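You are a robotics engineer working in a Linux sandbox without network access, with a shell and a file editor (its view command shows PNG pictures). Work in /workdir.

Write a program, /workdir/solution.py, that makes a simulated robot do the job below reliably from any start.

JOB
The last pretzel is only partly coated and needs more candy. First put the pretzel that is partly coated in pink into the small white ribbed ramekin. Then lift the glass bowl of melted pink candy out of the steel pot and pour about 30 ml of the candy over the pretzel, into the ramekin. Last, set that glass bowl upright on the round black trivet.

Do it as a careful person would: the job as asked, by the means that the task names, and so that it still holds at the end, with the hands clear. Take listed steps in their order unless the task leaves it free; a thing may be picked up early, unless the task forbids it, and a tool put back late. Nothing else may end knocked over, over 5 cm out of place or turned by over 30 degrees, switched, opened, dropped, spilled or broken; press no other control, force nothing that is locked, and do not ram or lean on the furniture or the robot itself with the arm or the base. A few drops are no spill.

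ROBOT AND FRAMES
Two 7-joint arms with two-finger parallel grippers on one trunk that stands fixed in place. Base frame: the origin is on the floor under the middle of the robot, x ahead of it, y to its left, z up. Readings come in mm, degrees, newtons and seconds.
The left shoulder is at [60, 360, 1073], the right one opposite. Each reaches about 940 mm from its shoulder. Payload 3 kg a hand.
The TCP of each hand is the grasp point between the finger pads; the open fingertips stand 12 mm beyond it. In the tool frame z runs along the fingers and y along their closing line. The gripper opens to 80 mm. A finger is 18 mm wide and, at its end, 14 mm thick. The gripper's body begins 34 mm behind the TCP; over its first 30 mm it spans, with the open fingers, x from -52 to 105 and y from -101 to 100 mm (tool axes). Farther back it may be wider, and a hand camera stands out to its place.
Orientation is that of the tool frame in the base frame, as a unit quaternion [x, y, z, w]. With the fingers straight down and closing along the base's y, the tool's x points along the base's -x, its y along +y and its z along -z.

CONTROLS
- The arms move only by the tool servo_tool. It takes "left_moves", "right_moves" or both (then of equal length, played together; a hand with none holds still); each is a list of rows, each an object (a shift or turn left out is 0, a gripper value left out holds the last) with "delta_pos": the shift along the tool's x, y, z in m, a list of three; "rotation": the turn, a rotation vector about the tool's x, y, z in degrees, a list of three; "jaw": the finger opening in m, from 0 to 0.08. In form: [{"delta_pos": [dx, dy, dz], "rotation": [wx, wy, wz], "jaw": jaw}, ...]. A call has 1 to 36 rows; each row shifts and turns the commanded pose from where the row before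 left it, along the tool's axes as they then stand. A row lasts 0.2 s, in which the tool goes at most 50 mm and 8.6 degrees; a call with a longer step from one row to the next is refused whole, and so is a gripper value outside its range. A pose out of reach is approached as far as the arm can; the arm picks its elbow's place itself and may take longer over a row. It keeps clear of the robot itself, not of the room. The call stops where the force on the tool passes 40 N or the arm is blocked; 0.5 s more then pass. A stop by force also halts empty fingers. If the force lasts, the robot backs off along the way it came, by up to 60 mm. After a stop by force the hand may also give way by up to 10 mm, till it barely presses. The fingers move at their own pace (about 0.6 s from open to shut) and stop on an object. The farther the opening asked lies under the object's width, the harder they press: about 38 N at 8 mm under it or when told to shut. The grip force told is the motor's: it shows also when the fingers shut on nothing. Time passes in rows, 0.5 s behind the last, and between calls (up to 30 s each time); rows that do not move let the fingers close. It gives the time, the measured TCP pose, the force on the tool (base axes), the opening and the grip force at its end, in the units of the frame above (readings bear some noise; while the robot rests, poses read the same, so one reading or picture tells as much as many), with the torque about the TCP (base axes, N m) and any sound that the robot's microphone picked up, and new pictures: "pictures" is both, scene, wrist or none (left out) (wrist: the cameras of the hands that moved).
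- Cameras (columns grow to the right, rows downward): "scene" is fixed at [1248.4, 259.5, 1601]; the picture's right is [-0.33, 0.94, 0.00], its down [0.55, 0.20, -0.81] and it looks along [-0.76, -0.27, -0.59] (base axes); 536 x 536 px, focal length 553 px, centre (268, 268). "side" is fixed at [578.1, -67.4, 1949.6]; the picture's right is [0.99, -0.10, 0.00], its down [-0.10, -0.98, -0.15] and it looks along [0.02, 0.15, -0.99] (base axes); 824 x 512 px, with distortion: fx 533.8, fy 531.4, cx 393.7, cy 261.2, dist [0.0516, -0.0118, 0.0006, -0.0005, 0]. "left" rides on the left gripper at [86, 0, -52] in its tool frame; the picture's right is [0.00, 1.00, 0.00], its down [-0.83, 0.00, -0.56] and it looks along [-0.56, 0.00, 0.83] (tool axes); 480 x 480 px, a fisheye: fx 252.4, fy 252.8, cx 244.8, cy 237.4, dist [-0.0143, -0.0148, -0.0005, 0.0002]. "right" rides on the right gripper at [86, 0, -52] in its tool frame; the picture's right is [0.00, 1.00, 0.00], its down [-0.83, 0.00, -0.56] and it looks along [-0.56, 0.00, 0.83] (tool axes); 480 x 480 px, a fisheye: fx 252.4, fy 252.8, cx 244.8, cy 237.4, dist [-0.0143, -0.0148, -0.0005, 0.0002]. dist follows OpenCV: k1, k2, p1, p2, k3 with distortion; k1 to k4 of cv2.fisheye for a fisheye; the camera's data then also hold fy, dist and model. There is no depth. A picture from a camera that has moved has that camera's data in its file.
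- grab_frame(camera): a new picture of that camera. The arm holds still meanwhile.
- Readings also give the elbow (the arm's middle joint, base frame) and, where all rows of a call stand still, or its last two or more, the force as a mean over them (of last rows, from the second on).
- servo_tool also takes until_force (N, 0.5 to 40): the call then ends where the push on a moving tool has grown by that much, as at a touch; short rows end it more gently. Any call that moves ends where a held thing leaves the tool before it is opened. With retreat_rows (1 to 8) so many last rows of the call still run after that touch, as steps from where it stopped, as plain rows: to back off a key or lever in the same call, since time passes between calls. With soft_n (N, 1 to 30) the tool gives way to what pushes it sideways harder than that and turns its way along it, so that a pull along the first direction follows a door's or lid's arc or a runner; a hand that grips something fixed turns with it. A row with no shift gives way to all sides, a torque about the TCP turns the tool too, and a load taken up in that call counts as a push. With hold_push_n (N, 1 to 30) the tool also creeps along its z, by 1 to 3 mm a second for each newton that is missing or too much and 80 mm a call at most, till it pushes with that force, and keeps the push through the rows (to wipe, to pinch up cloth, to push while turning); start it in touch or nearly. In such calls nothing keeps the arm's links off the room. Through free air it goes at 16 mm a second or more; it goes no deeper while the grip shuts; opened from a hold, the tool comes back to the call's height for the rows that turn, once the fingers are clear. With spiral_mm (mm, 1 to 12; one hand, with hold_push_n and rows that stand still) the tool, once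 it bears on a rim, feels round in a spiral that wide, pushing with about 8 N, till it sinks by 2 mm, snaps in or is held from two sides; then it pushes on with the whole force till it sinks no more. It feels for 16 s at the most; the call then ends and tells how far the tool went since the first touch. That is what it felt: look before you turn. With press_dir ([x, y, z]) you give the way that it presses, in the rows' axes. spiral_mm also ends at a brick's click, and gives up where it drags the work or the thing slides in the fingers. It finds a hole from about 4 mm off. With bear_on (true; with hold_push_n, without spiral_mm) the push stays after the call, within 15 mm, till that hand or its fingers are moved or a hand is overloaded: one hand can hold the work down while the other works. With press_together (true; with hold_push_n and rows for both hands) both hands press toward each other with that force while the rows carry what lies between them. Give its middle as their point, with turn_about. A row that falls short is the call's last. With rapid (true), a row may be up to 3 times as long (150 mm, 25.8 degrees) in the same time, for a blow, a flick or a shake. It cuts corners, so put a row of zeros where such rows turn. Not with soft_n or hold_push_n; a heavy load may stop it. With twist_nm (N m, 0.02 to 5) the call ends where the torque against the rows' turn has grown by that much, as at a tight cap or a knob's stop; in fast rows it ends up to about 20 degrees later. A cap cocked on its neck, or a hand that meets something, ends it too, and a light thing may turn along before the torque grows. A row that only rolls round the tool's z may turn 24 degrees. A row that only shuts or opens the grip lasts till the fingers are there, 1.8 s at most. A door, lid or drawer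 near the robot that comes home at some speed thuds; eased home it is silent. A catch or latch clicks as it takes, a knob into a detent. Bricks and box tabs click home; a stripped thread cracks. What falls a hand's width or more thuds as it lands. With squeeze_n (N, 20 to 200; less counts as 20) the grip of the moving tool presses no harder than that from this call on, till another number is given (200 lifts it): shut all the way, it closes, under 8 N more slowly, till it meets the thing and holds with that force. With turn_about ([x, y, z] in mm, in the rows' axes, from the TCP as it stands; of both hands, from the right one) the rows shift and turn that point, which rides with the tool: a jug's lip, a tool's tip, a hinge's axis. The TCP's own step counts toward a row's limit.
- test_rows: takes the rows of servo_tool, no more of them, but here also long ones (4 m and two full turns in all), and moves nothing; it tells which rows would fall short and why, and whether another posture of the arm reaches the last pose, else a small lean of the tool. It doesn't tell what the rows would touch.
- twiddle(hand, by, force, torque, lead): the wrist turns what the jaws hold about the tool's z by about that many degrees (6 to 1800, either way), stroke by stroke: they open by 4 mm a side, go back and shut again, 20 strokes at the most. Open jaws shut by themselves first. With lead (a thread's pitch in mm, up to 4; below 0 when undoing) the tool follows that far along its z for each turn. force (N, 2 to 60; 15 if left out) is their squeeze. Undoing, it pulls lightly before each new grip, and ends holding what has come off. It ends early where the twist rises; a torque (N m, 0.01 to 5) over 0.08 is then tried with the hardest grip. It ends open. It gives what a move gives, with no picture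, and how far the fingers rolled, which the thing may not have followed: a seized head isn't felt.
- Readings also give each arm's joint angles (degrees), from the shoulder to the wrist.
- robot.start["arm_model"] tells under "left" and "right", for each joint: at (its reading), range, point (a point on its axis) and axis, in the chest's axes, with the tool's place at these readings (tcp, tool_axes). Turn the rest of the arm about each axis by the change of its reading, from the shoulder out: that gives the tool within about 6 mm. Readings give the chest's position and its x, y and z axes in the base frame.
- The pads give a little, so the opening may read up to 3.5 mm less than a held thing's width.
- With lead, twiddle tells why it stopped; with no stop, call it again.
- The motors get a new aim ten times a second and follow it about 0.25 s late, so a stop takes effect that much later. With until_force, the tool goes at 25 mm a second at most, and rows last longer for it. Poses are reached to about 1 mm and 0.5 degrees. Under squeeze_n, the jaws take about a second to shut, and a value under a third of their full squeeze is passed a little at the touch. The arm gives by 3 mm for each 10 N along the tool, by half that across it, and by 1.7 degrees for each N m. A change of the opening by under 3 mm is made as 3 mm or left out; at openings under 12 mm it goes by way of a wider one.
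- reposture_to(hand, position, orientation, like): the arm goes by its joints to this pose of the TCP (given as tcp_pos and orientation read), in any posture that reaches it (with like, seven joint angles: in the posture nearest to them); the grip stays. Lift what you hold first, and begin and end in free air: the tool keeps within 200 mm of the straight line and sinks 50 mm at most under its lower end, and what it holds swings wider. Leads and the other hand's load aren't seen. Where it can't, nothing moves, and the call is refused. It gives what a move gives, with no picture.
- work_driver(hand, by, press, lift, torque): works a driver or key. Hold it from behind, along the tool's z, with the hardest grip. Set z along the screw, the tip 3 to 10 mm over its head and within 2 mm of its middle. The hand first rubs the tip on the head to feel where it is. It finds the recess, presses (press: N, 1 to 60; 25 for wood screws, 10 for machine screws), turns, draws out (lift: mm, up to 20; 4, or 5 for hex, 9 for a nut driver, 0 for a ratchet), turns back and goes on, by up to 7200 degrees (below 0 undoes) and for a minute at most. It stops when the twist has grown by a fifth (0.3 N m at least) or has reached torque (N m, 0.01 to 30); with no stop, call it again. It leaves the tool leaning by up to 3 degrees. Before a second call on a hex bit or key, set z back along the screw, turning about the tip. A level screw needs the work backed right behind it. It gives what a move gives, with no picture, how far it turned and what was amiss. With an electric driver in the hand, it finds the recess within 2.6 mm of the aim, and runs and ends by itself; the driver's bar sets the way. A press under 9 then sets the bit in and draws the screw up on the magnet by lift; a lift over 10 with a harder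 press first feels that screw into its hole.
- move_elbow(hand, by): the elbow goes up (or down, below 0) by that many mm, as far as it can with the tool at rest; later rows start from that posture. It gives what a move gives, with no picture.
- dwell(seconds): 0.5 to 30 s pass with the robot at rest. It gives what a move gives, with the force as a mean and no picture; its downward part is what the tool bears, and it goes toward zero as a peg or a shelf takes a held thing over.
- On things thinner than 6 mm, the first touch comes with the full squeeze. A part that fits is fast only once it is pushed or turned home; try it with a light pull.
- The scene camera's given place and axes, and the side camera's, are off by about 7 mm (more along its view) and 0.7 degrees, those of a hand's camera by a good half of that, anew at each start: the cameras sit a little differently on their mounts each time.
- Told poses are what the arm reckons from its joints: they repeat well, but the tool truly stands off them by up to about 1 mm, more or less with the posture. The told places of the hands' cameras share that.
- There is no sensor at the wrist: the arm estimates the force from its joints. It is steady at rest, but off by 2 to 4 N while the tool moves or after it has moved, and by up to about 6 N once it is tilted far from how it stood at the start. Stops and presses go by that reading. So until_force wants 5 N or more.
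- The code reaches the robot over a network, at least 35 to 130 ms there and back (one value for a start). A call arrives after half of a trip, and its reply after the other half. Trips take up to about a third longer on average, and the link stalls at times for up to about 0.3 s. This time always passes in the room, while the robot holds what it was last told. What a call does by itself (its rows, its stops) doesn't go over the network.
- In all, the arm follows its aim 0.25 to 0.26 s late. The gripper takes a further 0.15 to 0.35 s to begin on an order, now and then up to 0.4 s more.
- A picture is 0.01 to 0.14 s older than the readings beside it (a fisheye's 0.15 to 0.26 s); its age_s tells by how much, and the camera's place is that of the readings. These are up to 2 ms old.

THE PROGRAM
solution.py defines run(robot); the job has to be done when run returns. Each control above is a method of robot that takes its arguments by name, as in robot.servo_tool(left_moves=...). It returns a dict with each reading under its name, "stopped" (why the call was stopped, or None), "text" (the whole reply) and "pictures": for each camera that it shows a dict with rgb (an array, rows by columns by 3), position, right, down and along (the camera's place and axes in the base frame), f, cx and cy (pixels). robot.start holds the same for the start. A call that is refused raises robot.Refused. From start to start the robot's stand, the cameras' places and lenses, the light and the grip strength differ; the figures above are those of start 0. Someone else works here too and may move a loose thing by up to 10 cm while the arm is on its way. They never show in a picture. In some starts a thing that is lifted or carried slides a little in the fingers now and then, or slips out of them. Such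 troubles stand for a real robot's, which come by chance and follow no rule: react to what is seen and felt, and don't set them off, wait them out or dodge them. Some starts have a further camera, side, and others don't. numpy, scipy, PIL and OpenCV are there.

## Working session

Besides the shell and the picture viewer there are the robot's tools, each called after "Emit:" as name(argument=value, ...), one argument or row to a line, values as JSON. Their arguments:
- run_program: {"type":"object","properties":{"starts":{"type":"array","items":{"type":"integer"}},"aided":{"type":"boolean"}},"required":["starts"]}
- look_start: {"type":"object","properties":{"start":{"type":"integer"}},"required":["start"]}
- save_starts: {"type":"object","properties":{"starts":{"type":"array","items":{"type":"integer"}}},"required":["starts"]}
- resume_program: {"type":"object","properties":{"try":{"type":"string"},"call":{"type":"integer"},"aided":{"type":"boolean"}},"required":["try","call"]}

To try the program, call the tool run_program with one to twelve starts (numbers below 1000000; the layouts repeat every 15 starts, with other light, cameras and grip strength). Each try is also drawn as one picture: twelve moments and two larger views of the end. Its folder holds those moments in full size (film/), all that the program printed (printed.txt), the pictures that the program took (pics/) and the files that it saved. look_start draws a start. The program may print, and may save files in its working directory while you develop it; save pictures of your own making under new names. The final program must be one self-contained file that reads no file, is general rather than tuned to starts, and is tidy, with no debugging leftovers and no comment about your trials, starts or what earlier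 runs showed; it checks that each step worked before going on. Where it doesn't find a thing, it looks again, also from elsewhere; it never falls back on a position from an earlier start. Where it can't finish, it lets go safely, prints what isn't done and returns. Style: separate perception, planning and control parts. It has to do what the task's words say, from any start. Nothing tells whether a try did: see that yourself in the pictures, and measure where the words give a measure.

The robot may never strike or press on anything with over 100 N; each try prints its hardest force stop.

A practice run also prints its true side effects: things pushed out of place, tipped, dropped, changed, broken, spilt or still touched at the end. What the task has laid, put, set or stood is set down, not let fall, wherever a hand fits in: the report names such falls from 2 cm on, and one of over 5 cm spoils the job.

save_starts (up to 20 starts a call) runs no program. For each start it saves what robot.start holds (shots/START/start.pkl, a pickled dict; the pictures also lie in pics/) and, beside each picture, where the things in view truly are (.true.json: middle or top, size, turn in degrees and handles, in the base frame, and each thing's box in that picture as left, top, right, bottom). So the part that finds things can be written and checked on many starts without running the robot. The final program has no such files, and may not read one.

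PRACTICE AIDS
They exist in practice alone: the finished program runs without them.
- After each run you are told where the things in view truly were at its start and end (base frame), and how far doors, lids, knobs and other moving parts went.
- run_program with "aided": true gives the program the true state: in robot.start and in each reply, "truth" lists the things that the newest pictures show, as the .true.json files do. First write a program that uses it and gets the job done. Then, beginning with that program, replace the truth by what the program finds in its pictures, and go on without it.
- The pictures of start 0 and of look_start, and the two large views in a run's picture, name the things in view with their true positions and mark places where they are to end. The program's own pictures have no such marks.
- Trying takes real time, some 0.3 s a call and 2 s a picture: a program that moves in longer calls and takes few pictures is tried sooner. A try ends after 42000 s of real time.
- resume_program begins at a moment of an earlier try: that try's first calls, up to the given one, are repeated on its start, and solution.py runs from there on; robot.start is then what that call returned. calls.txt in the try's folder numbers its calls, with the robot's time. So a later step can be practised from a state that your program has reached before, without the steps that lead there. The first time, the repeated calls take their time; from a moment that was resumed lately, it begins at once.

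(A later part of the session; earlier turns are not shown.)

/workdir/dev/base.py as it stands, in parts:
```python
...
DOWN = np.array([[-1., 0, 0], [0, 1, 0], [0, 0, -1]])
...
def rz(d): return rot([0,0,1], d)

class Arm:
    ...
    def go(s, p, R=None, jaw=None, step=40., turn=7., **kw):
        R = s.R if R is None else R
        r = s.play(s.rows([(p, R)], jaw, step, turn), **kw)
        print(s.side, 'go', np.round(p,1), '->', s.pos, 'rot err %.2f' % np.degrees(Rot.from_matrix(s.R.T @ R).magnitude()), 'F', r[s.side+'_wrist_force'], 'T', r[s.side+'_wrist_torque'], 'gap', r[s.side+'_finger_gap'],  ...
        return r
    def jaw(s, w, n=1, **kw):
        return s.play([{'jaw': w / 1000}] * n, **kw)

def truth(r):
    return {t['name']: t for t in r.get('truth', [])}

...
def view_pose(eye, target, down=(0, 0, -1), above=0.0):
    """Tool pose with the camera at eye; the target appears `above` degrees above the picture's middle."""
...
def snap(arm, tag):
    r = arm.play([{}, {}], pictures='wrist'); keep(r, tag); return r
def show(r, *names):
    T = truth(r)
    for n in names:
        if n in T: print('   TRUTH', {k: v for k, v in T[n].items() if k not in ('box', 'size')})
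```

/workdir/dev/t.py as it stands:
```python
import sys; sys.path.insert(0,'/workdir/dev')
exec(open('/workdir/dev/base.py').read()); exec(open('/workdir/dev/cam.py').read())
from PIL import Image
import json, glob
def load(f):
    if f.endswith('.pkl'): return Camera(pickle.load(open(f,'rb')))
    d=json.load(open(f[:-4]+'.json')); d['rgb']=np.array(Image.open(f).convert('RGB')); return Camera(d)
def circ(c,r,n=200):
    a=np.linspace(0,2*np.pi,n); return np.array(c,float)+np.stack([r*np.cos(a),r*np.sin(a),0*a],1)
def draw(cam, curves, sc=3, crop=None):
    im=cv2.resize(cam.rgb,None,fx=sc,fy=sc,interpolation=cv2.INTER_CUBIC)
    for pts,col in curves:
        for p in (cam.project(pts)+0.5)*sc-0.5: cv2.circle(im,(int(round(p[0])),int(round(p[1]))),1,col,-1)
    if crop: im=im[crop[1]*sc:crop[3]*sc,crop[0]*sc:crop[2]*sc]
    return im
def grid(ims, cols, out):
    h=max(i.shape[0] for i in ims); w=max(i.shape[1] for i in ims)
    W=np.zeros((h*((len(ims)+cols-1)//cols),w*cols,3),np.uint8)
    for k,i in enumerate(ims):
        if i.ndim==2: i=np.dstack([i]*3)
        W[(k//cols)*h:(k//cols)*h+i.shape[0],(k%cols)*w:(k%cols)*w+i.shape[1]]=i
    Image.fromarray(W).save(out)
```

View /workdir/v/a.png

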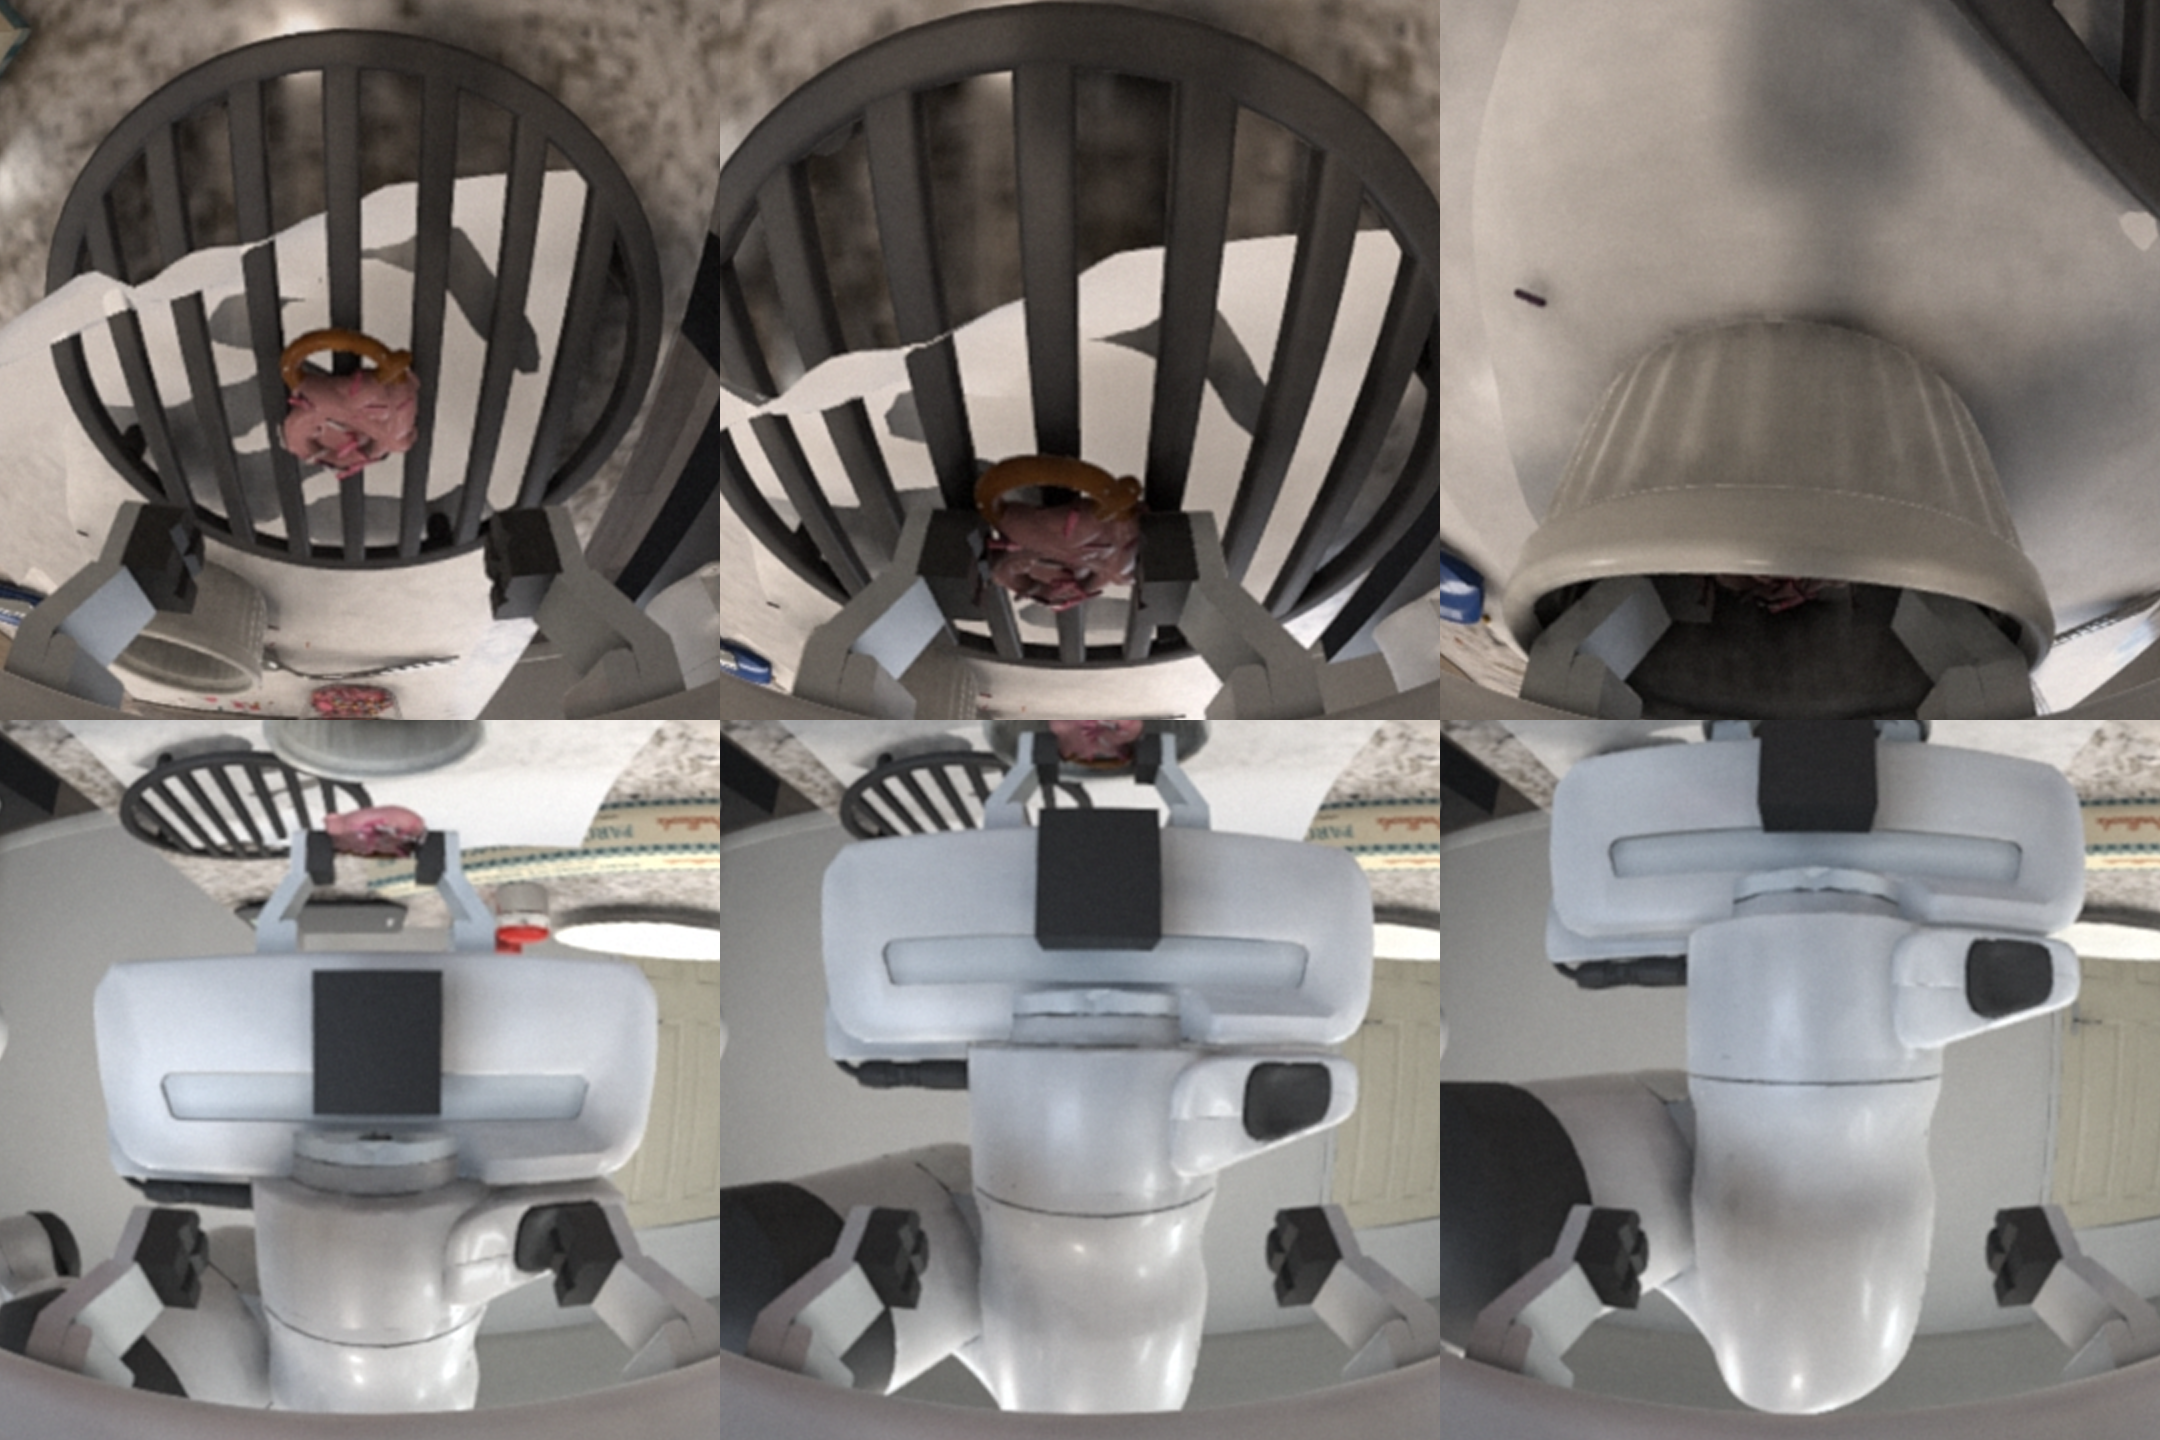

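```bash
cd /workdir; cat > dev/e3.py <<'E'
def run(robot):
    st = dict(robot.start)
    L, R = Arm(robot, 'left', st), Arm(robot, 'right', st)
    T = truth(robot.start)
    b = np.array(T['glass dipping bowl']['centre']); k = np.array(T['ramekin']['centre']); pz = np.array(T['pink dipped pretzel']['centre'])
    Q = rz(90) @ DOWN
    R.go([pz[0], pz[1], 990], Q, jaw=60)
    R.go([pz[0], pz[1], 947], Q, step=10)
    r = R.jaw(0, squeeze_n=20)
    R.go([pz[0], pz[1], 1000], Q, step=20)
    R.go([k[0], k[1], 1000], Q)
    r = R.go([k[0], k[1], 949], Q, step=8); r = snap(R, 'p4'); show(r, 'pink dipped pretzel', 'ramekin')
    g = r['right_finger_gap']
    R.jaw(g + 5); r = snap(R, 'p5'); show(r, 'pink dipped pretzel', 'ramekin'); print(r['right_finger_gap'])
    R.go([k[0], k[1], 1040], Q, step=15); r = snap(R, 'p6'); show(r, 'pink dipped pretzel', 'ramekin')
    R.go([k[0] - 50, k[1] - 200, 1150], DOWN, jaw=80)
    # bowl
    g = b + [-69, 0, 0]
    L.go([g[0], g[1], 1130], Q, jaw=36); snap(L, 'g0')
    r = L.go([g[0], g[1], 1066], Q, step=4, until_force=6); r = snap(L, 'g1'); show(r, 'glass dipping bowl')
    r = L.jaw(0, squeeze_n=200); r = snap(L, 'g2'); show(r, 'glass dipping bowl'); print(r['left_finger_gap'], r['left_gripper_force'], r['left_wrist_force'], r['left_wrist_torque'])
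    L.go([g[0], g[1], 1080], Q, step=4); r = snap(L, 'g3'); show(r, 'glass dipping bowl')
    L.go([g[0], g[1], 1170], Q, step=10); r = snap(L, 'g4'); show(r, 'glass dipping bowl')
    r = robot.dwell(seconds=3); print(r['left_finger_gap'], r['left_gripper_force'], r['left_wrist_force'], r['left_wrist_torque'])
    L.go([g[0], 60, 1170], Q, step=20); r = snap(L, 'g5'); show(r, 'glass dipping bowl')
    c = np.array([b[0], 60, 1145.])
    p, QR = view_pose(c + np.array([0, -220, 0.]), c, down=(0, 0, -1), above=20)
    R.go(p + [0, -60, 30], QR); R.go(p, QR); r = snap(R, 'g6'); show(r, 'glass dipping bowl')
E
cat dev/base.py dev/e3.py > solution.py
```

```text
(no output)
```

Emit:
run_program(
  starts=[1],
  aided=true,
)

```text
start 1: the program ran to its end; ended at 53 s after 28 calls; force stops 0; side effects: candy bowl is still touched; picture: runs/004_start1/film.png
truly, at the start (base frame, mm): pink dipped pretzel middle [560.0, -209.0, 937.0], turned -90.0 degrees; ramekin middle [650.0, -60.0, 938.0], turned -90.0 degrees; glass dipping bowl middle [590.0, 277.0, 1038.0], turned -90.0 degrees; trivet middle [560.0, -210.0, 924.0], turned -90.0 degrees; steamer insert middle [599.0, 280.0, 1025.0], turned -79.0 degrees; small glass bowl middle [568.0, 105.0, 934.0], turned -90.0 degrees; steel pot middle [598.0, 280.0, 988.0], turned -80.0 degrees; ribbed spoon middle [581.0, 20.0, 923.0], turned -6.0 degrees; parchment sheet middle [641.0, 26.0, 917.0], its own corners [[489.0, 300.0, 915.0], [496.0, -271.0, 926.0], [791.0, -192.0, 945.0], [794.0, 300.0, 915.0]], 99% lying open; parchment box lid middle [783.0, -237.0, 956.0], turned to -0.0 degrees (shut 0.0, open 150.0); parchment paper box middle [783.0, -237.0, 935.0], turned -143.0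 degrees; dial middle [820.0, -430.0, 963.0], turned to 0.0 degrees (shut 0.0, open 355.0); kitchen scale middle [585.0, -565.0, 924.0], turned -90.0 degrees; kitchen towel middle [639.0, 395.0, 917.0], its own corners [[473.0, 566.0, 917.0], [519.0, 198.0, 917.0], [803.0, 224.0, 917.0], [765.0, 588.0, 917.0]], 100% lying open; kitchen timer middle [820.0, -430.0, 932.0], turned -105.0 degrees; kitchen scale tare button middle [499.0, -620.0, 934.0], slid to -0.0 (shut 0.0, open 2.0)
truly, at the end (base frame, mm): pink dipped pretzel middle [648.0, -60.0, 928.0], turned -93.0 degrees; ramekin middle [650.0, -60.0, 938.0], turned -90.0 degrees; glass dipping bowl middle [576.0, 61.0, 1120.0], turned -90.0 degrees; trivet middle [560.0, -210.0, 924.0], turned -90.0 degrees; ribbed spoon middle [581.0, 20.0, 923.0], turned -5.0 degrees; parchment sheet middle [641.0, 26.0, 917.0], its own corners [[489.0, 300.0, 915.0], [496.0, -271.0, 926.0], [788.0, -188.0, 951.0], [794.0, 300.0, 915.0]], 99% lying open; small glass bowl middle [568.0, 105.0, 934.0], turned -90.0 degrees; parchment box lid middle [783.0, -237.0, 956.0], turned to -0.0 degrees (shut 0.0, open 150.0); steamer insert middle [594.0, 285.0, 1025.0], turned -86.0 degrees; parchment paper box middle [783.0, -237.0, 935.0], turned -143.0 degrees; steel pot middle [599.0, 286.0, 988.0], turned -86.0 degrees; spoon rest middle [870.0, 0.0, 929.0], turned 0.0 degrees; candy-coated spoon middle [868.0, -8.0, 934.0], turned 1.0 degrees; kitchen towel middle [639.0, 395.0, 917.0], its own corners [[473.0, 566.0, 917.0], [519.0, 198.0, 917.0], [802.0, 224.0, 917.0], [765.0, 588.0, 917.0]], 100% lying open
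truly, parts that move: parchment box lid turns from 0 (shut) to 150 (open) degrees: -0 at the start, -0 to -0 on the way, -0 at the end; dial turns from 0 (shut) to 355 (open) degrees: 0 at the start, 0 to 0 on the way, 0 at the end; kitchen scale tare button slides from 0 (shut) to 2 (open) mm: -0 at the start, -0 to -0 on the way, -0 at the end; fourth island drawer slides from 0 (shut) to 420 (open) mm: 0 at the start, 0 to 0 on the way, 0 at the end
dipped pretzel', 'centre': [648.0, -60.0, 928.0], 'yaw': -93.0, 'tilt': 0, 'foot_top_z': [921.0, 934.0]}
   TRUTH {'name': 'ramekin', 'centre': [650.0, -60.0, 938.0], 'yaw': -90.0, 'tilt': 0, 'foot_top_z': [915.0, 961.0]}
right go [ 600. -260. 1150.] -> [ 600.3 -259.4 1150.1] rot err 0.50 F [1.1, 1.6, -1.5] T [0.06, 0.02, 0.05] gap 80.1 0.1 J [13.1, -2.0, -2.6, 109.1, 0.0, 73.2, 10.8] t 20.7
left go [ 521.  277. 1130.] -> [ 521.1  277.2 1129.8] rot err 0.36 F [-0.6, -1.6, -0.2] T [0.23, -0.13, -0.02] gap 35.9 0.0 J [4.9, -16.0, 4.7, 127.2, 1.7, 68.7, 99.0] t 23.9
left go [ 521.  277. 1066.] -> [ 521.4  276.9 1065.9] rot err 0.28 F [-1.2, 0.7, 0.4] T [-0.08, -0.2, 0.01] gap 35.9 0.1 J [4.8, -13.0, 5.2, 133.8, 1.2, 59.4, 99.2] t 28.8
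   TRUTH {'name': 'glass dipping bowl', 'centre': [590.0, 277.0, 1038.0], 'yaw': -90.0, 'tilt': 0, 'foot_top_z': [1001.0, 1076.0]}
   TRUTH {'name': 'glass dipping bowl', 'centre': [592.0, 277.0, 1038.0], 'yaw': -90.0, 'tilt': 0, 'foot_top_z': [1001.0, 1076.0]}
9.1 25.1 [-1.4, -1.4, 0.6] [0.2, -0.29, 0.1]
left go [ 521.  277. 1080.] -> [ 520.7  277.  1078.6] rot err 1.08 F [-0.1, -0.4, -6.2] T [0.09, 0.15, -0.15] gap 8.1 24.5 J [4.8, -13.5, 5.1, 132.2, 1.7, 62.2, 98.9] t 33.3
   TRUTH {'name': 'glass dipping bowl', 'centre': [588.0, 277.0, 1044.0], 'yaw': -90.0, 'tilt': 6, 'foot_top_z': [1000.0, 1089.0]}
left go [ 521.  277. 1170.] -> [ 519.7  276.6 1170.8] rot err 0.50 F [-0.6, -0.8, -9.0] T [0.2, 0.42, -0.17] gap 9.1 25.2 J [4.4, -17.2, 5.3, 122.5, 1.3, 74.4, 99.2] t 36.8
   TRUTH {'name': 'glass dipping bowl', 'centre': [575.0, 277.0, 1121.0], 'yaw': -90.0, 'tilt': 21, 'foot_top_z': [1060.0, 1182.0]}
9.1 24.8 [-0.7, -1.0, -9.1] [0.22, 0.41, -0.17]
left go [ 521.   60. 1170.] -> [ 521.    60.3 1170.5] rot err 0.18 F [-1.4, -0.1, -8.1] T [0.04, 0.27, -0.06] gap 9.1 25.1 J [-31.6, -5.6, 62.2, 106.8, 5.0, 75.7, 119.2] t 44.5
   TRUTH {'name': 'glass dipping bowl', 'centre': [576.0, 61.0, 1120.0], 'yaw': -90.0, 'tilt': 21, 'foot_top_z': [1059.0, 1182.0]}
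right go [ 590.  -148.4 1104.5] -> [ 590.2 -148.3 1104.4] rot err 0.48 F [0.2, -1.2, -1.2] T [0.3, 0.02, 0.26] gap 80.1 0.1 J [1.0, 15.0, -1.7, 124.8, 99.0, 101.7, 40.8] t 50.3
right go [ 590.   -88.4 1074.5] -> [ 589.5  -88.5 1074.4] rot err 0.18 F [-0.1, -0.8, -0.8] T [0.27, 0.02, 0.3] gap 80.1 0.1 J [5.0, 18.7, 1.5, 123.7, 103.3, 96.9, 37.5] t 51.4
   TRUTH {'name': 'glass dipping bowl', 'centre': [576.0, 61.0, 1120.0], 'yaw': -90.0, 'tilt': 21, 'foot_top_z': [1059.0, 1182.0]}
```

```bash
cd /workdir; python3 - <<'E'
exec(open('/workdir/dev/t.py').read())
d='runs/004_start1/k_'
ims=[draw(load(d+n+'.pkl'),[],1.0 and 1) for n in ['g1_left','g2_left','g4_left','g6_right','p6_right','p5_right']]
ims=[cv2.resize(i,None,fx=1.25,fy=1.25,interpolation=cv2.INTER_CUBIC) for i in ims]
grid(ims,3,'v/a.png')
E
head -12 runs/004_start1/printed.txt | cut -c1-170
```

```text
right go [ 560. -209.  990.] -> [ 559.5 -208.7  989.3] rot err 0.41 F [-0.1, 0.7, -0.3] T [0.05, 0.05, 0.22] gap 60.1 0.1 J [13.3, 1.6, 3.6, 129.5, -0.5, 49.2, -73.1] t 3
right go [ 560. -209.  947.] -> [ 560.5 -208.5  947.4] rot err 0.36 F [0.2, 0.7, -0.6] T [0.01, 0.01, 0.1] gap 60.1 0.1 J [13.2, 5.6, 3.6, 131.5, -0.3, 42.8, -72.6] t 4.7
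right go [ 560. -209. 1000.] -> [ 559.9 -209.5 1000.2] rot err 0.30 F [0.3, 1.4, -1.0] T [-0.13, 0.06, 0.04] gap 30.4 19.0 J [13.0, 0.5, 3.8, 129.1, 0.1, 50.3, -73.5] t 7
right go [ 650.  -60. 1000.] -> [650.4 -59.8 998.5] rot err 0.20 F [0.4, 0.6, -1.4] T [-0.02, -0.06, 0.09] gap 30.4 19.1 J [20.1, 23.8, 7.9, 96.9, -3.7, 59.7, -60.6] t 9.
right go [650. -60. 949.] -> [650.7 -59.7 949.5] rot err 0.16 F [0.1, 0.6, 0.0] T [0.02, -0.14, 0.18] gap 30.4 18.7 J [20.1, 27.1, 7.8, 99.5, -4.4, 53.8, -60.2] t 11.5
   TRUTH {'name': 'pink dipped pretzel', 'centre': [649.0, -60.0, 939.0], 'yaw': -92.0, 'tilt': 0, 'foot_top_z': [933.0, 946.0]}
   TRUTH {'name': 'ramekin', 'centre': [650.0, -60.0, 938.0], 'yaw': -90.0, 'tilt': 0, 'foot_top_z': [915.0, 961.0]}
   TRUTH {'name': 'pink dipped pretzel', 'centre': [648.0, -60.0, 928.0], 'yaw': -93.0, 'tilt': 0, 'foot_top_z': [921.0, 934.0]}
   TRUTH {'name': 'ramekin', 'centre': [650.0, -60.0, 938.0], 'yaw': -90.0, 'tilt': 0, 'foot_top_z': [915.0, 961.0]}
35.4
right go [ 650.  -60. 1040.] -> [ 649.7  -60.  1040. ] rot err 0.36 F [-0.3, 1.0, 0.0] T [0.01, -0.14, 0.03] gap 35.4 0.1 J [19.5, 21.4, 8.7, 94.3, -3.5, 64.5, -61.2] t 1
   TRUTH {'name': 'pink dipped pretzel', 'centre': [648.0, -60.0, 928.0], 'yaw': -93.0, 'tilt': 0, 'foot_top_z': [921.0, 934.0]}
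```

View /workdir/v/a.png

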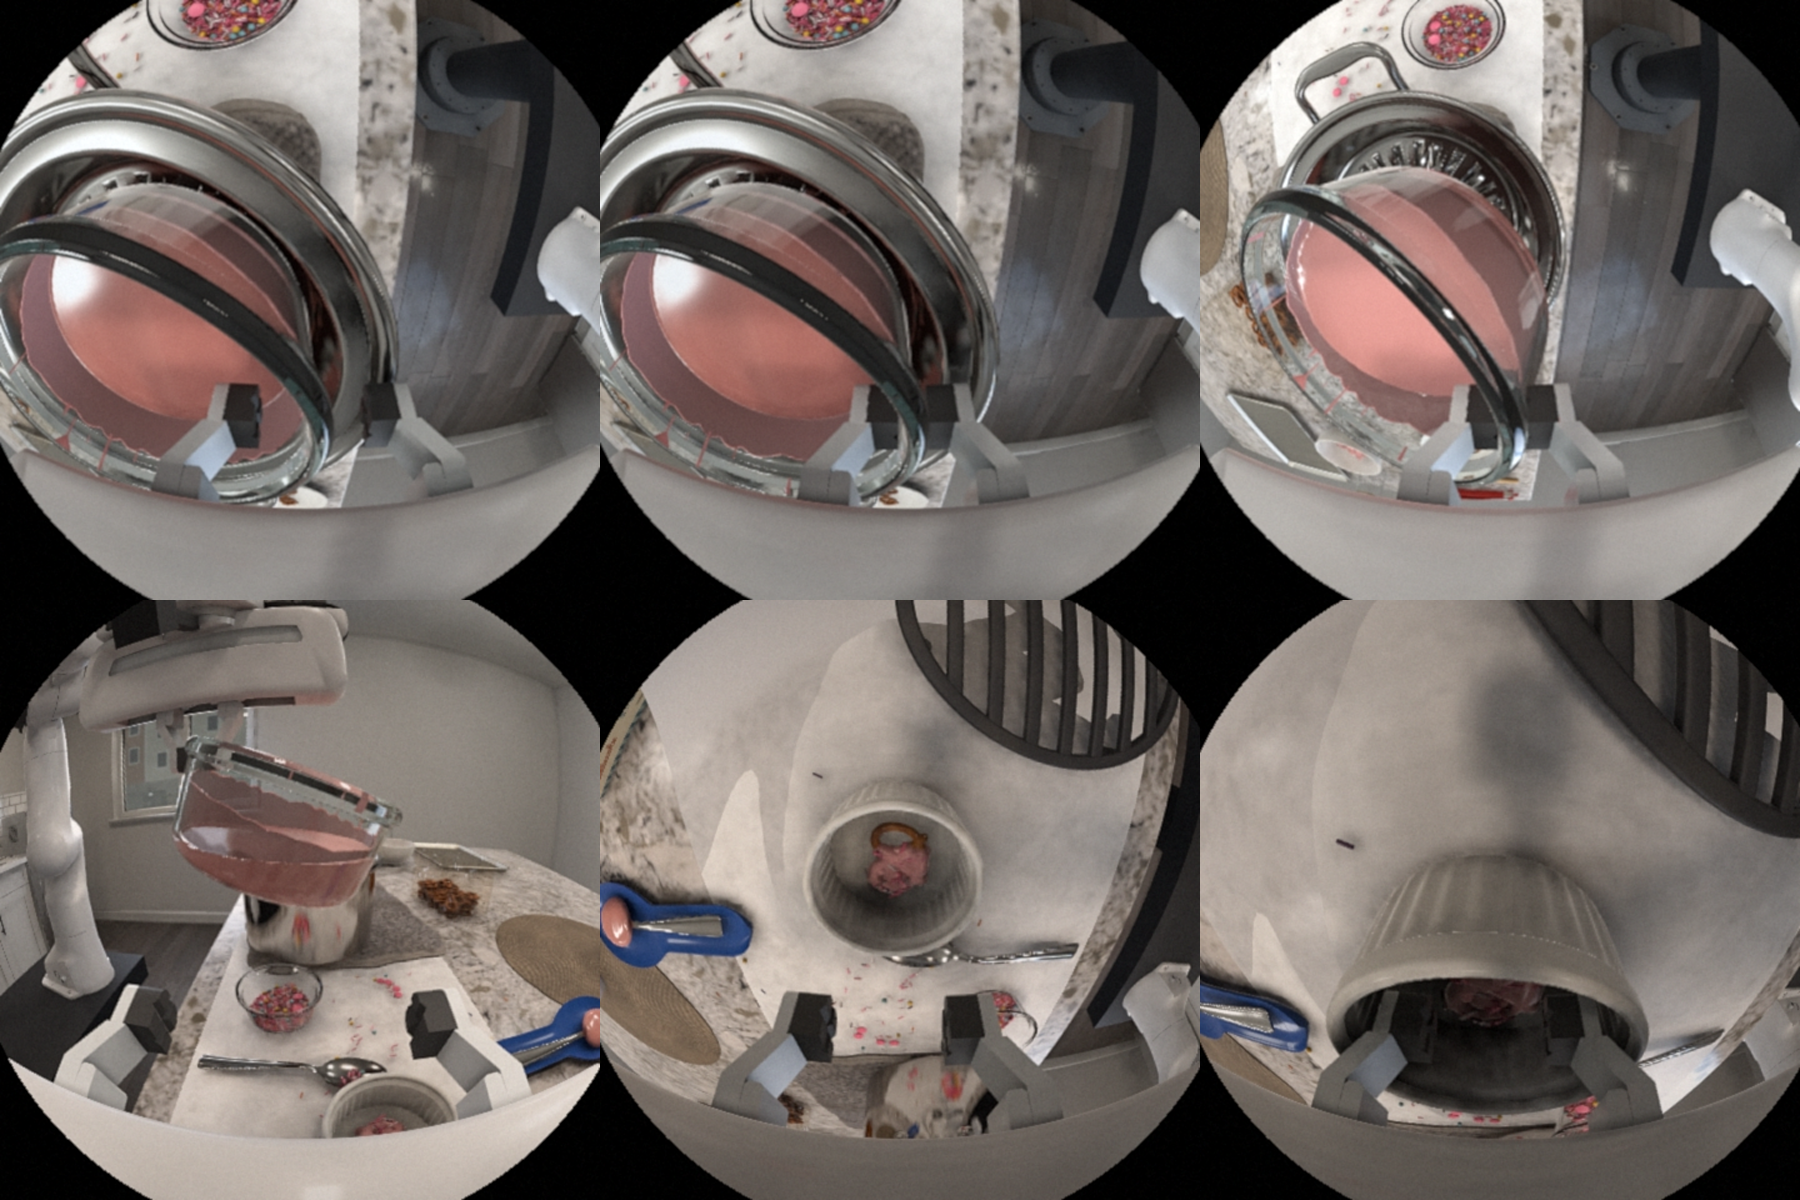

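```bash
cd /workdir; cat > dev/e4.py <<'E'
def run(robot):
    st = dict(robot.start)
    L, R = Arm(robot, 'left', st), Arm(robot, 'right', st)
    T = truth(robot.start)
    b = np.array(T['glass dipping bowl']['centre'])
    var = {541: (90, 1066, 100), 526: (60, 1056, 100), 565: (60, 1049, 200), 469: (60, 1060, 200)}[int(robot.start['left_tcp_pos'][0])]
    az, z, sq = var
    u = np.array([np.cos(np.radians(az)), np.sin(np.radians(az)), 0])
    Q = rz(az - 90) @ DOWN
    g = b + 67.5 * u
    print('VAR', var)
    L.go([g[0], g[1], 1130], Q, jaw=20)
    r = L.go([g[0], g[1], z], Q, step=4, until_force=6); r = snap(L, 'g1'); show(r, 'glass dipping bowl')
    r = L.jaw(0, squeeze_n=sq); r = snap(L, 'g2'); show(r, 'glass dipping bowl'); print(r['left_finger_gap'], r['left_gripper_force'], r['left_wrist_force'], r['left_wrist_torque'])
    L.go([g[0], g[1], z + 14], Q, step=4); r = snap(L, 'g3'); show(r, 'glass dipping bowl')
    L.go([g[0], g[1], 1200], Q, step=10); r = snap(L, 'g4'); show(r, 'glass dipping bowl')
    r = robot.dwell(seconds=10); print(r['left_finger_gap'], r['left_gripper_force'], r['left_wrist_force'], r['left_wrist_torque']); r = snap(L, 'g5'); show(r, 'glass dipping bowl')
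E
cat dev/base.py dev/e4.py > solution.py
```

```text
(no output)
```

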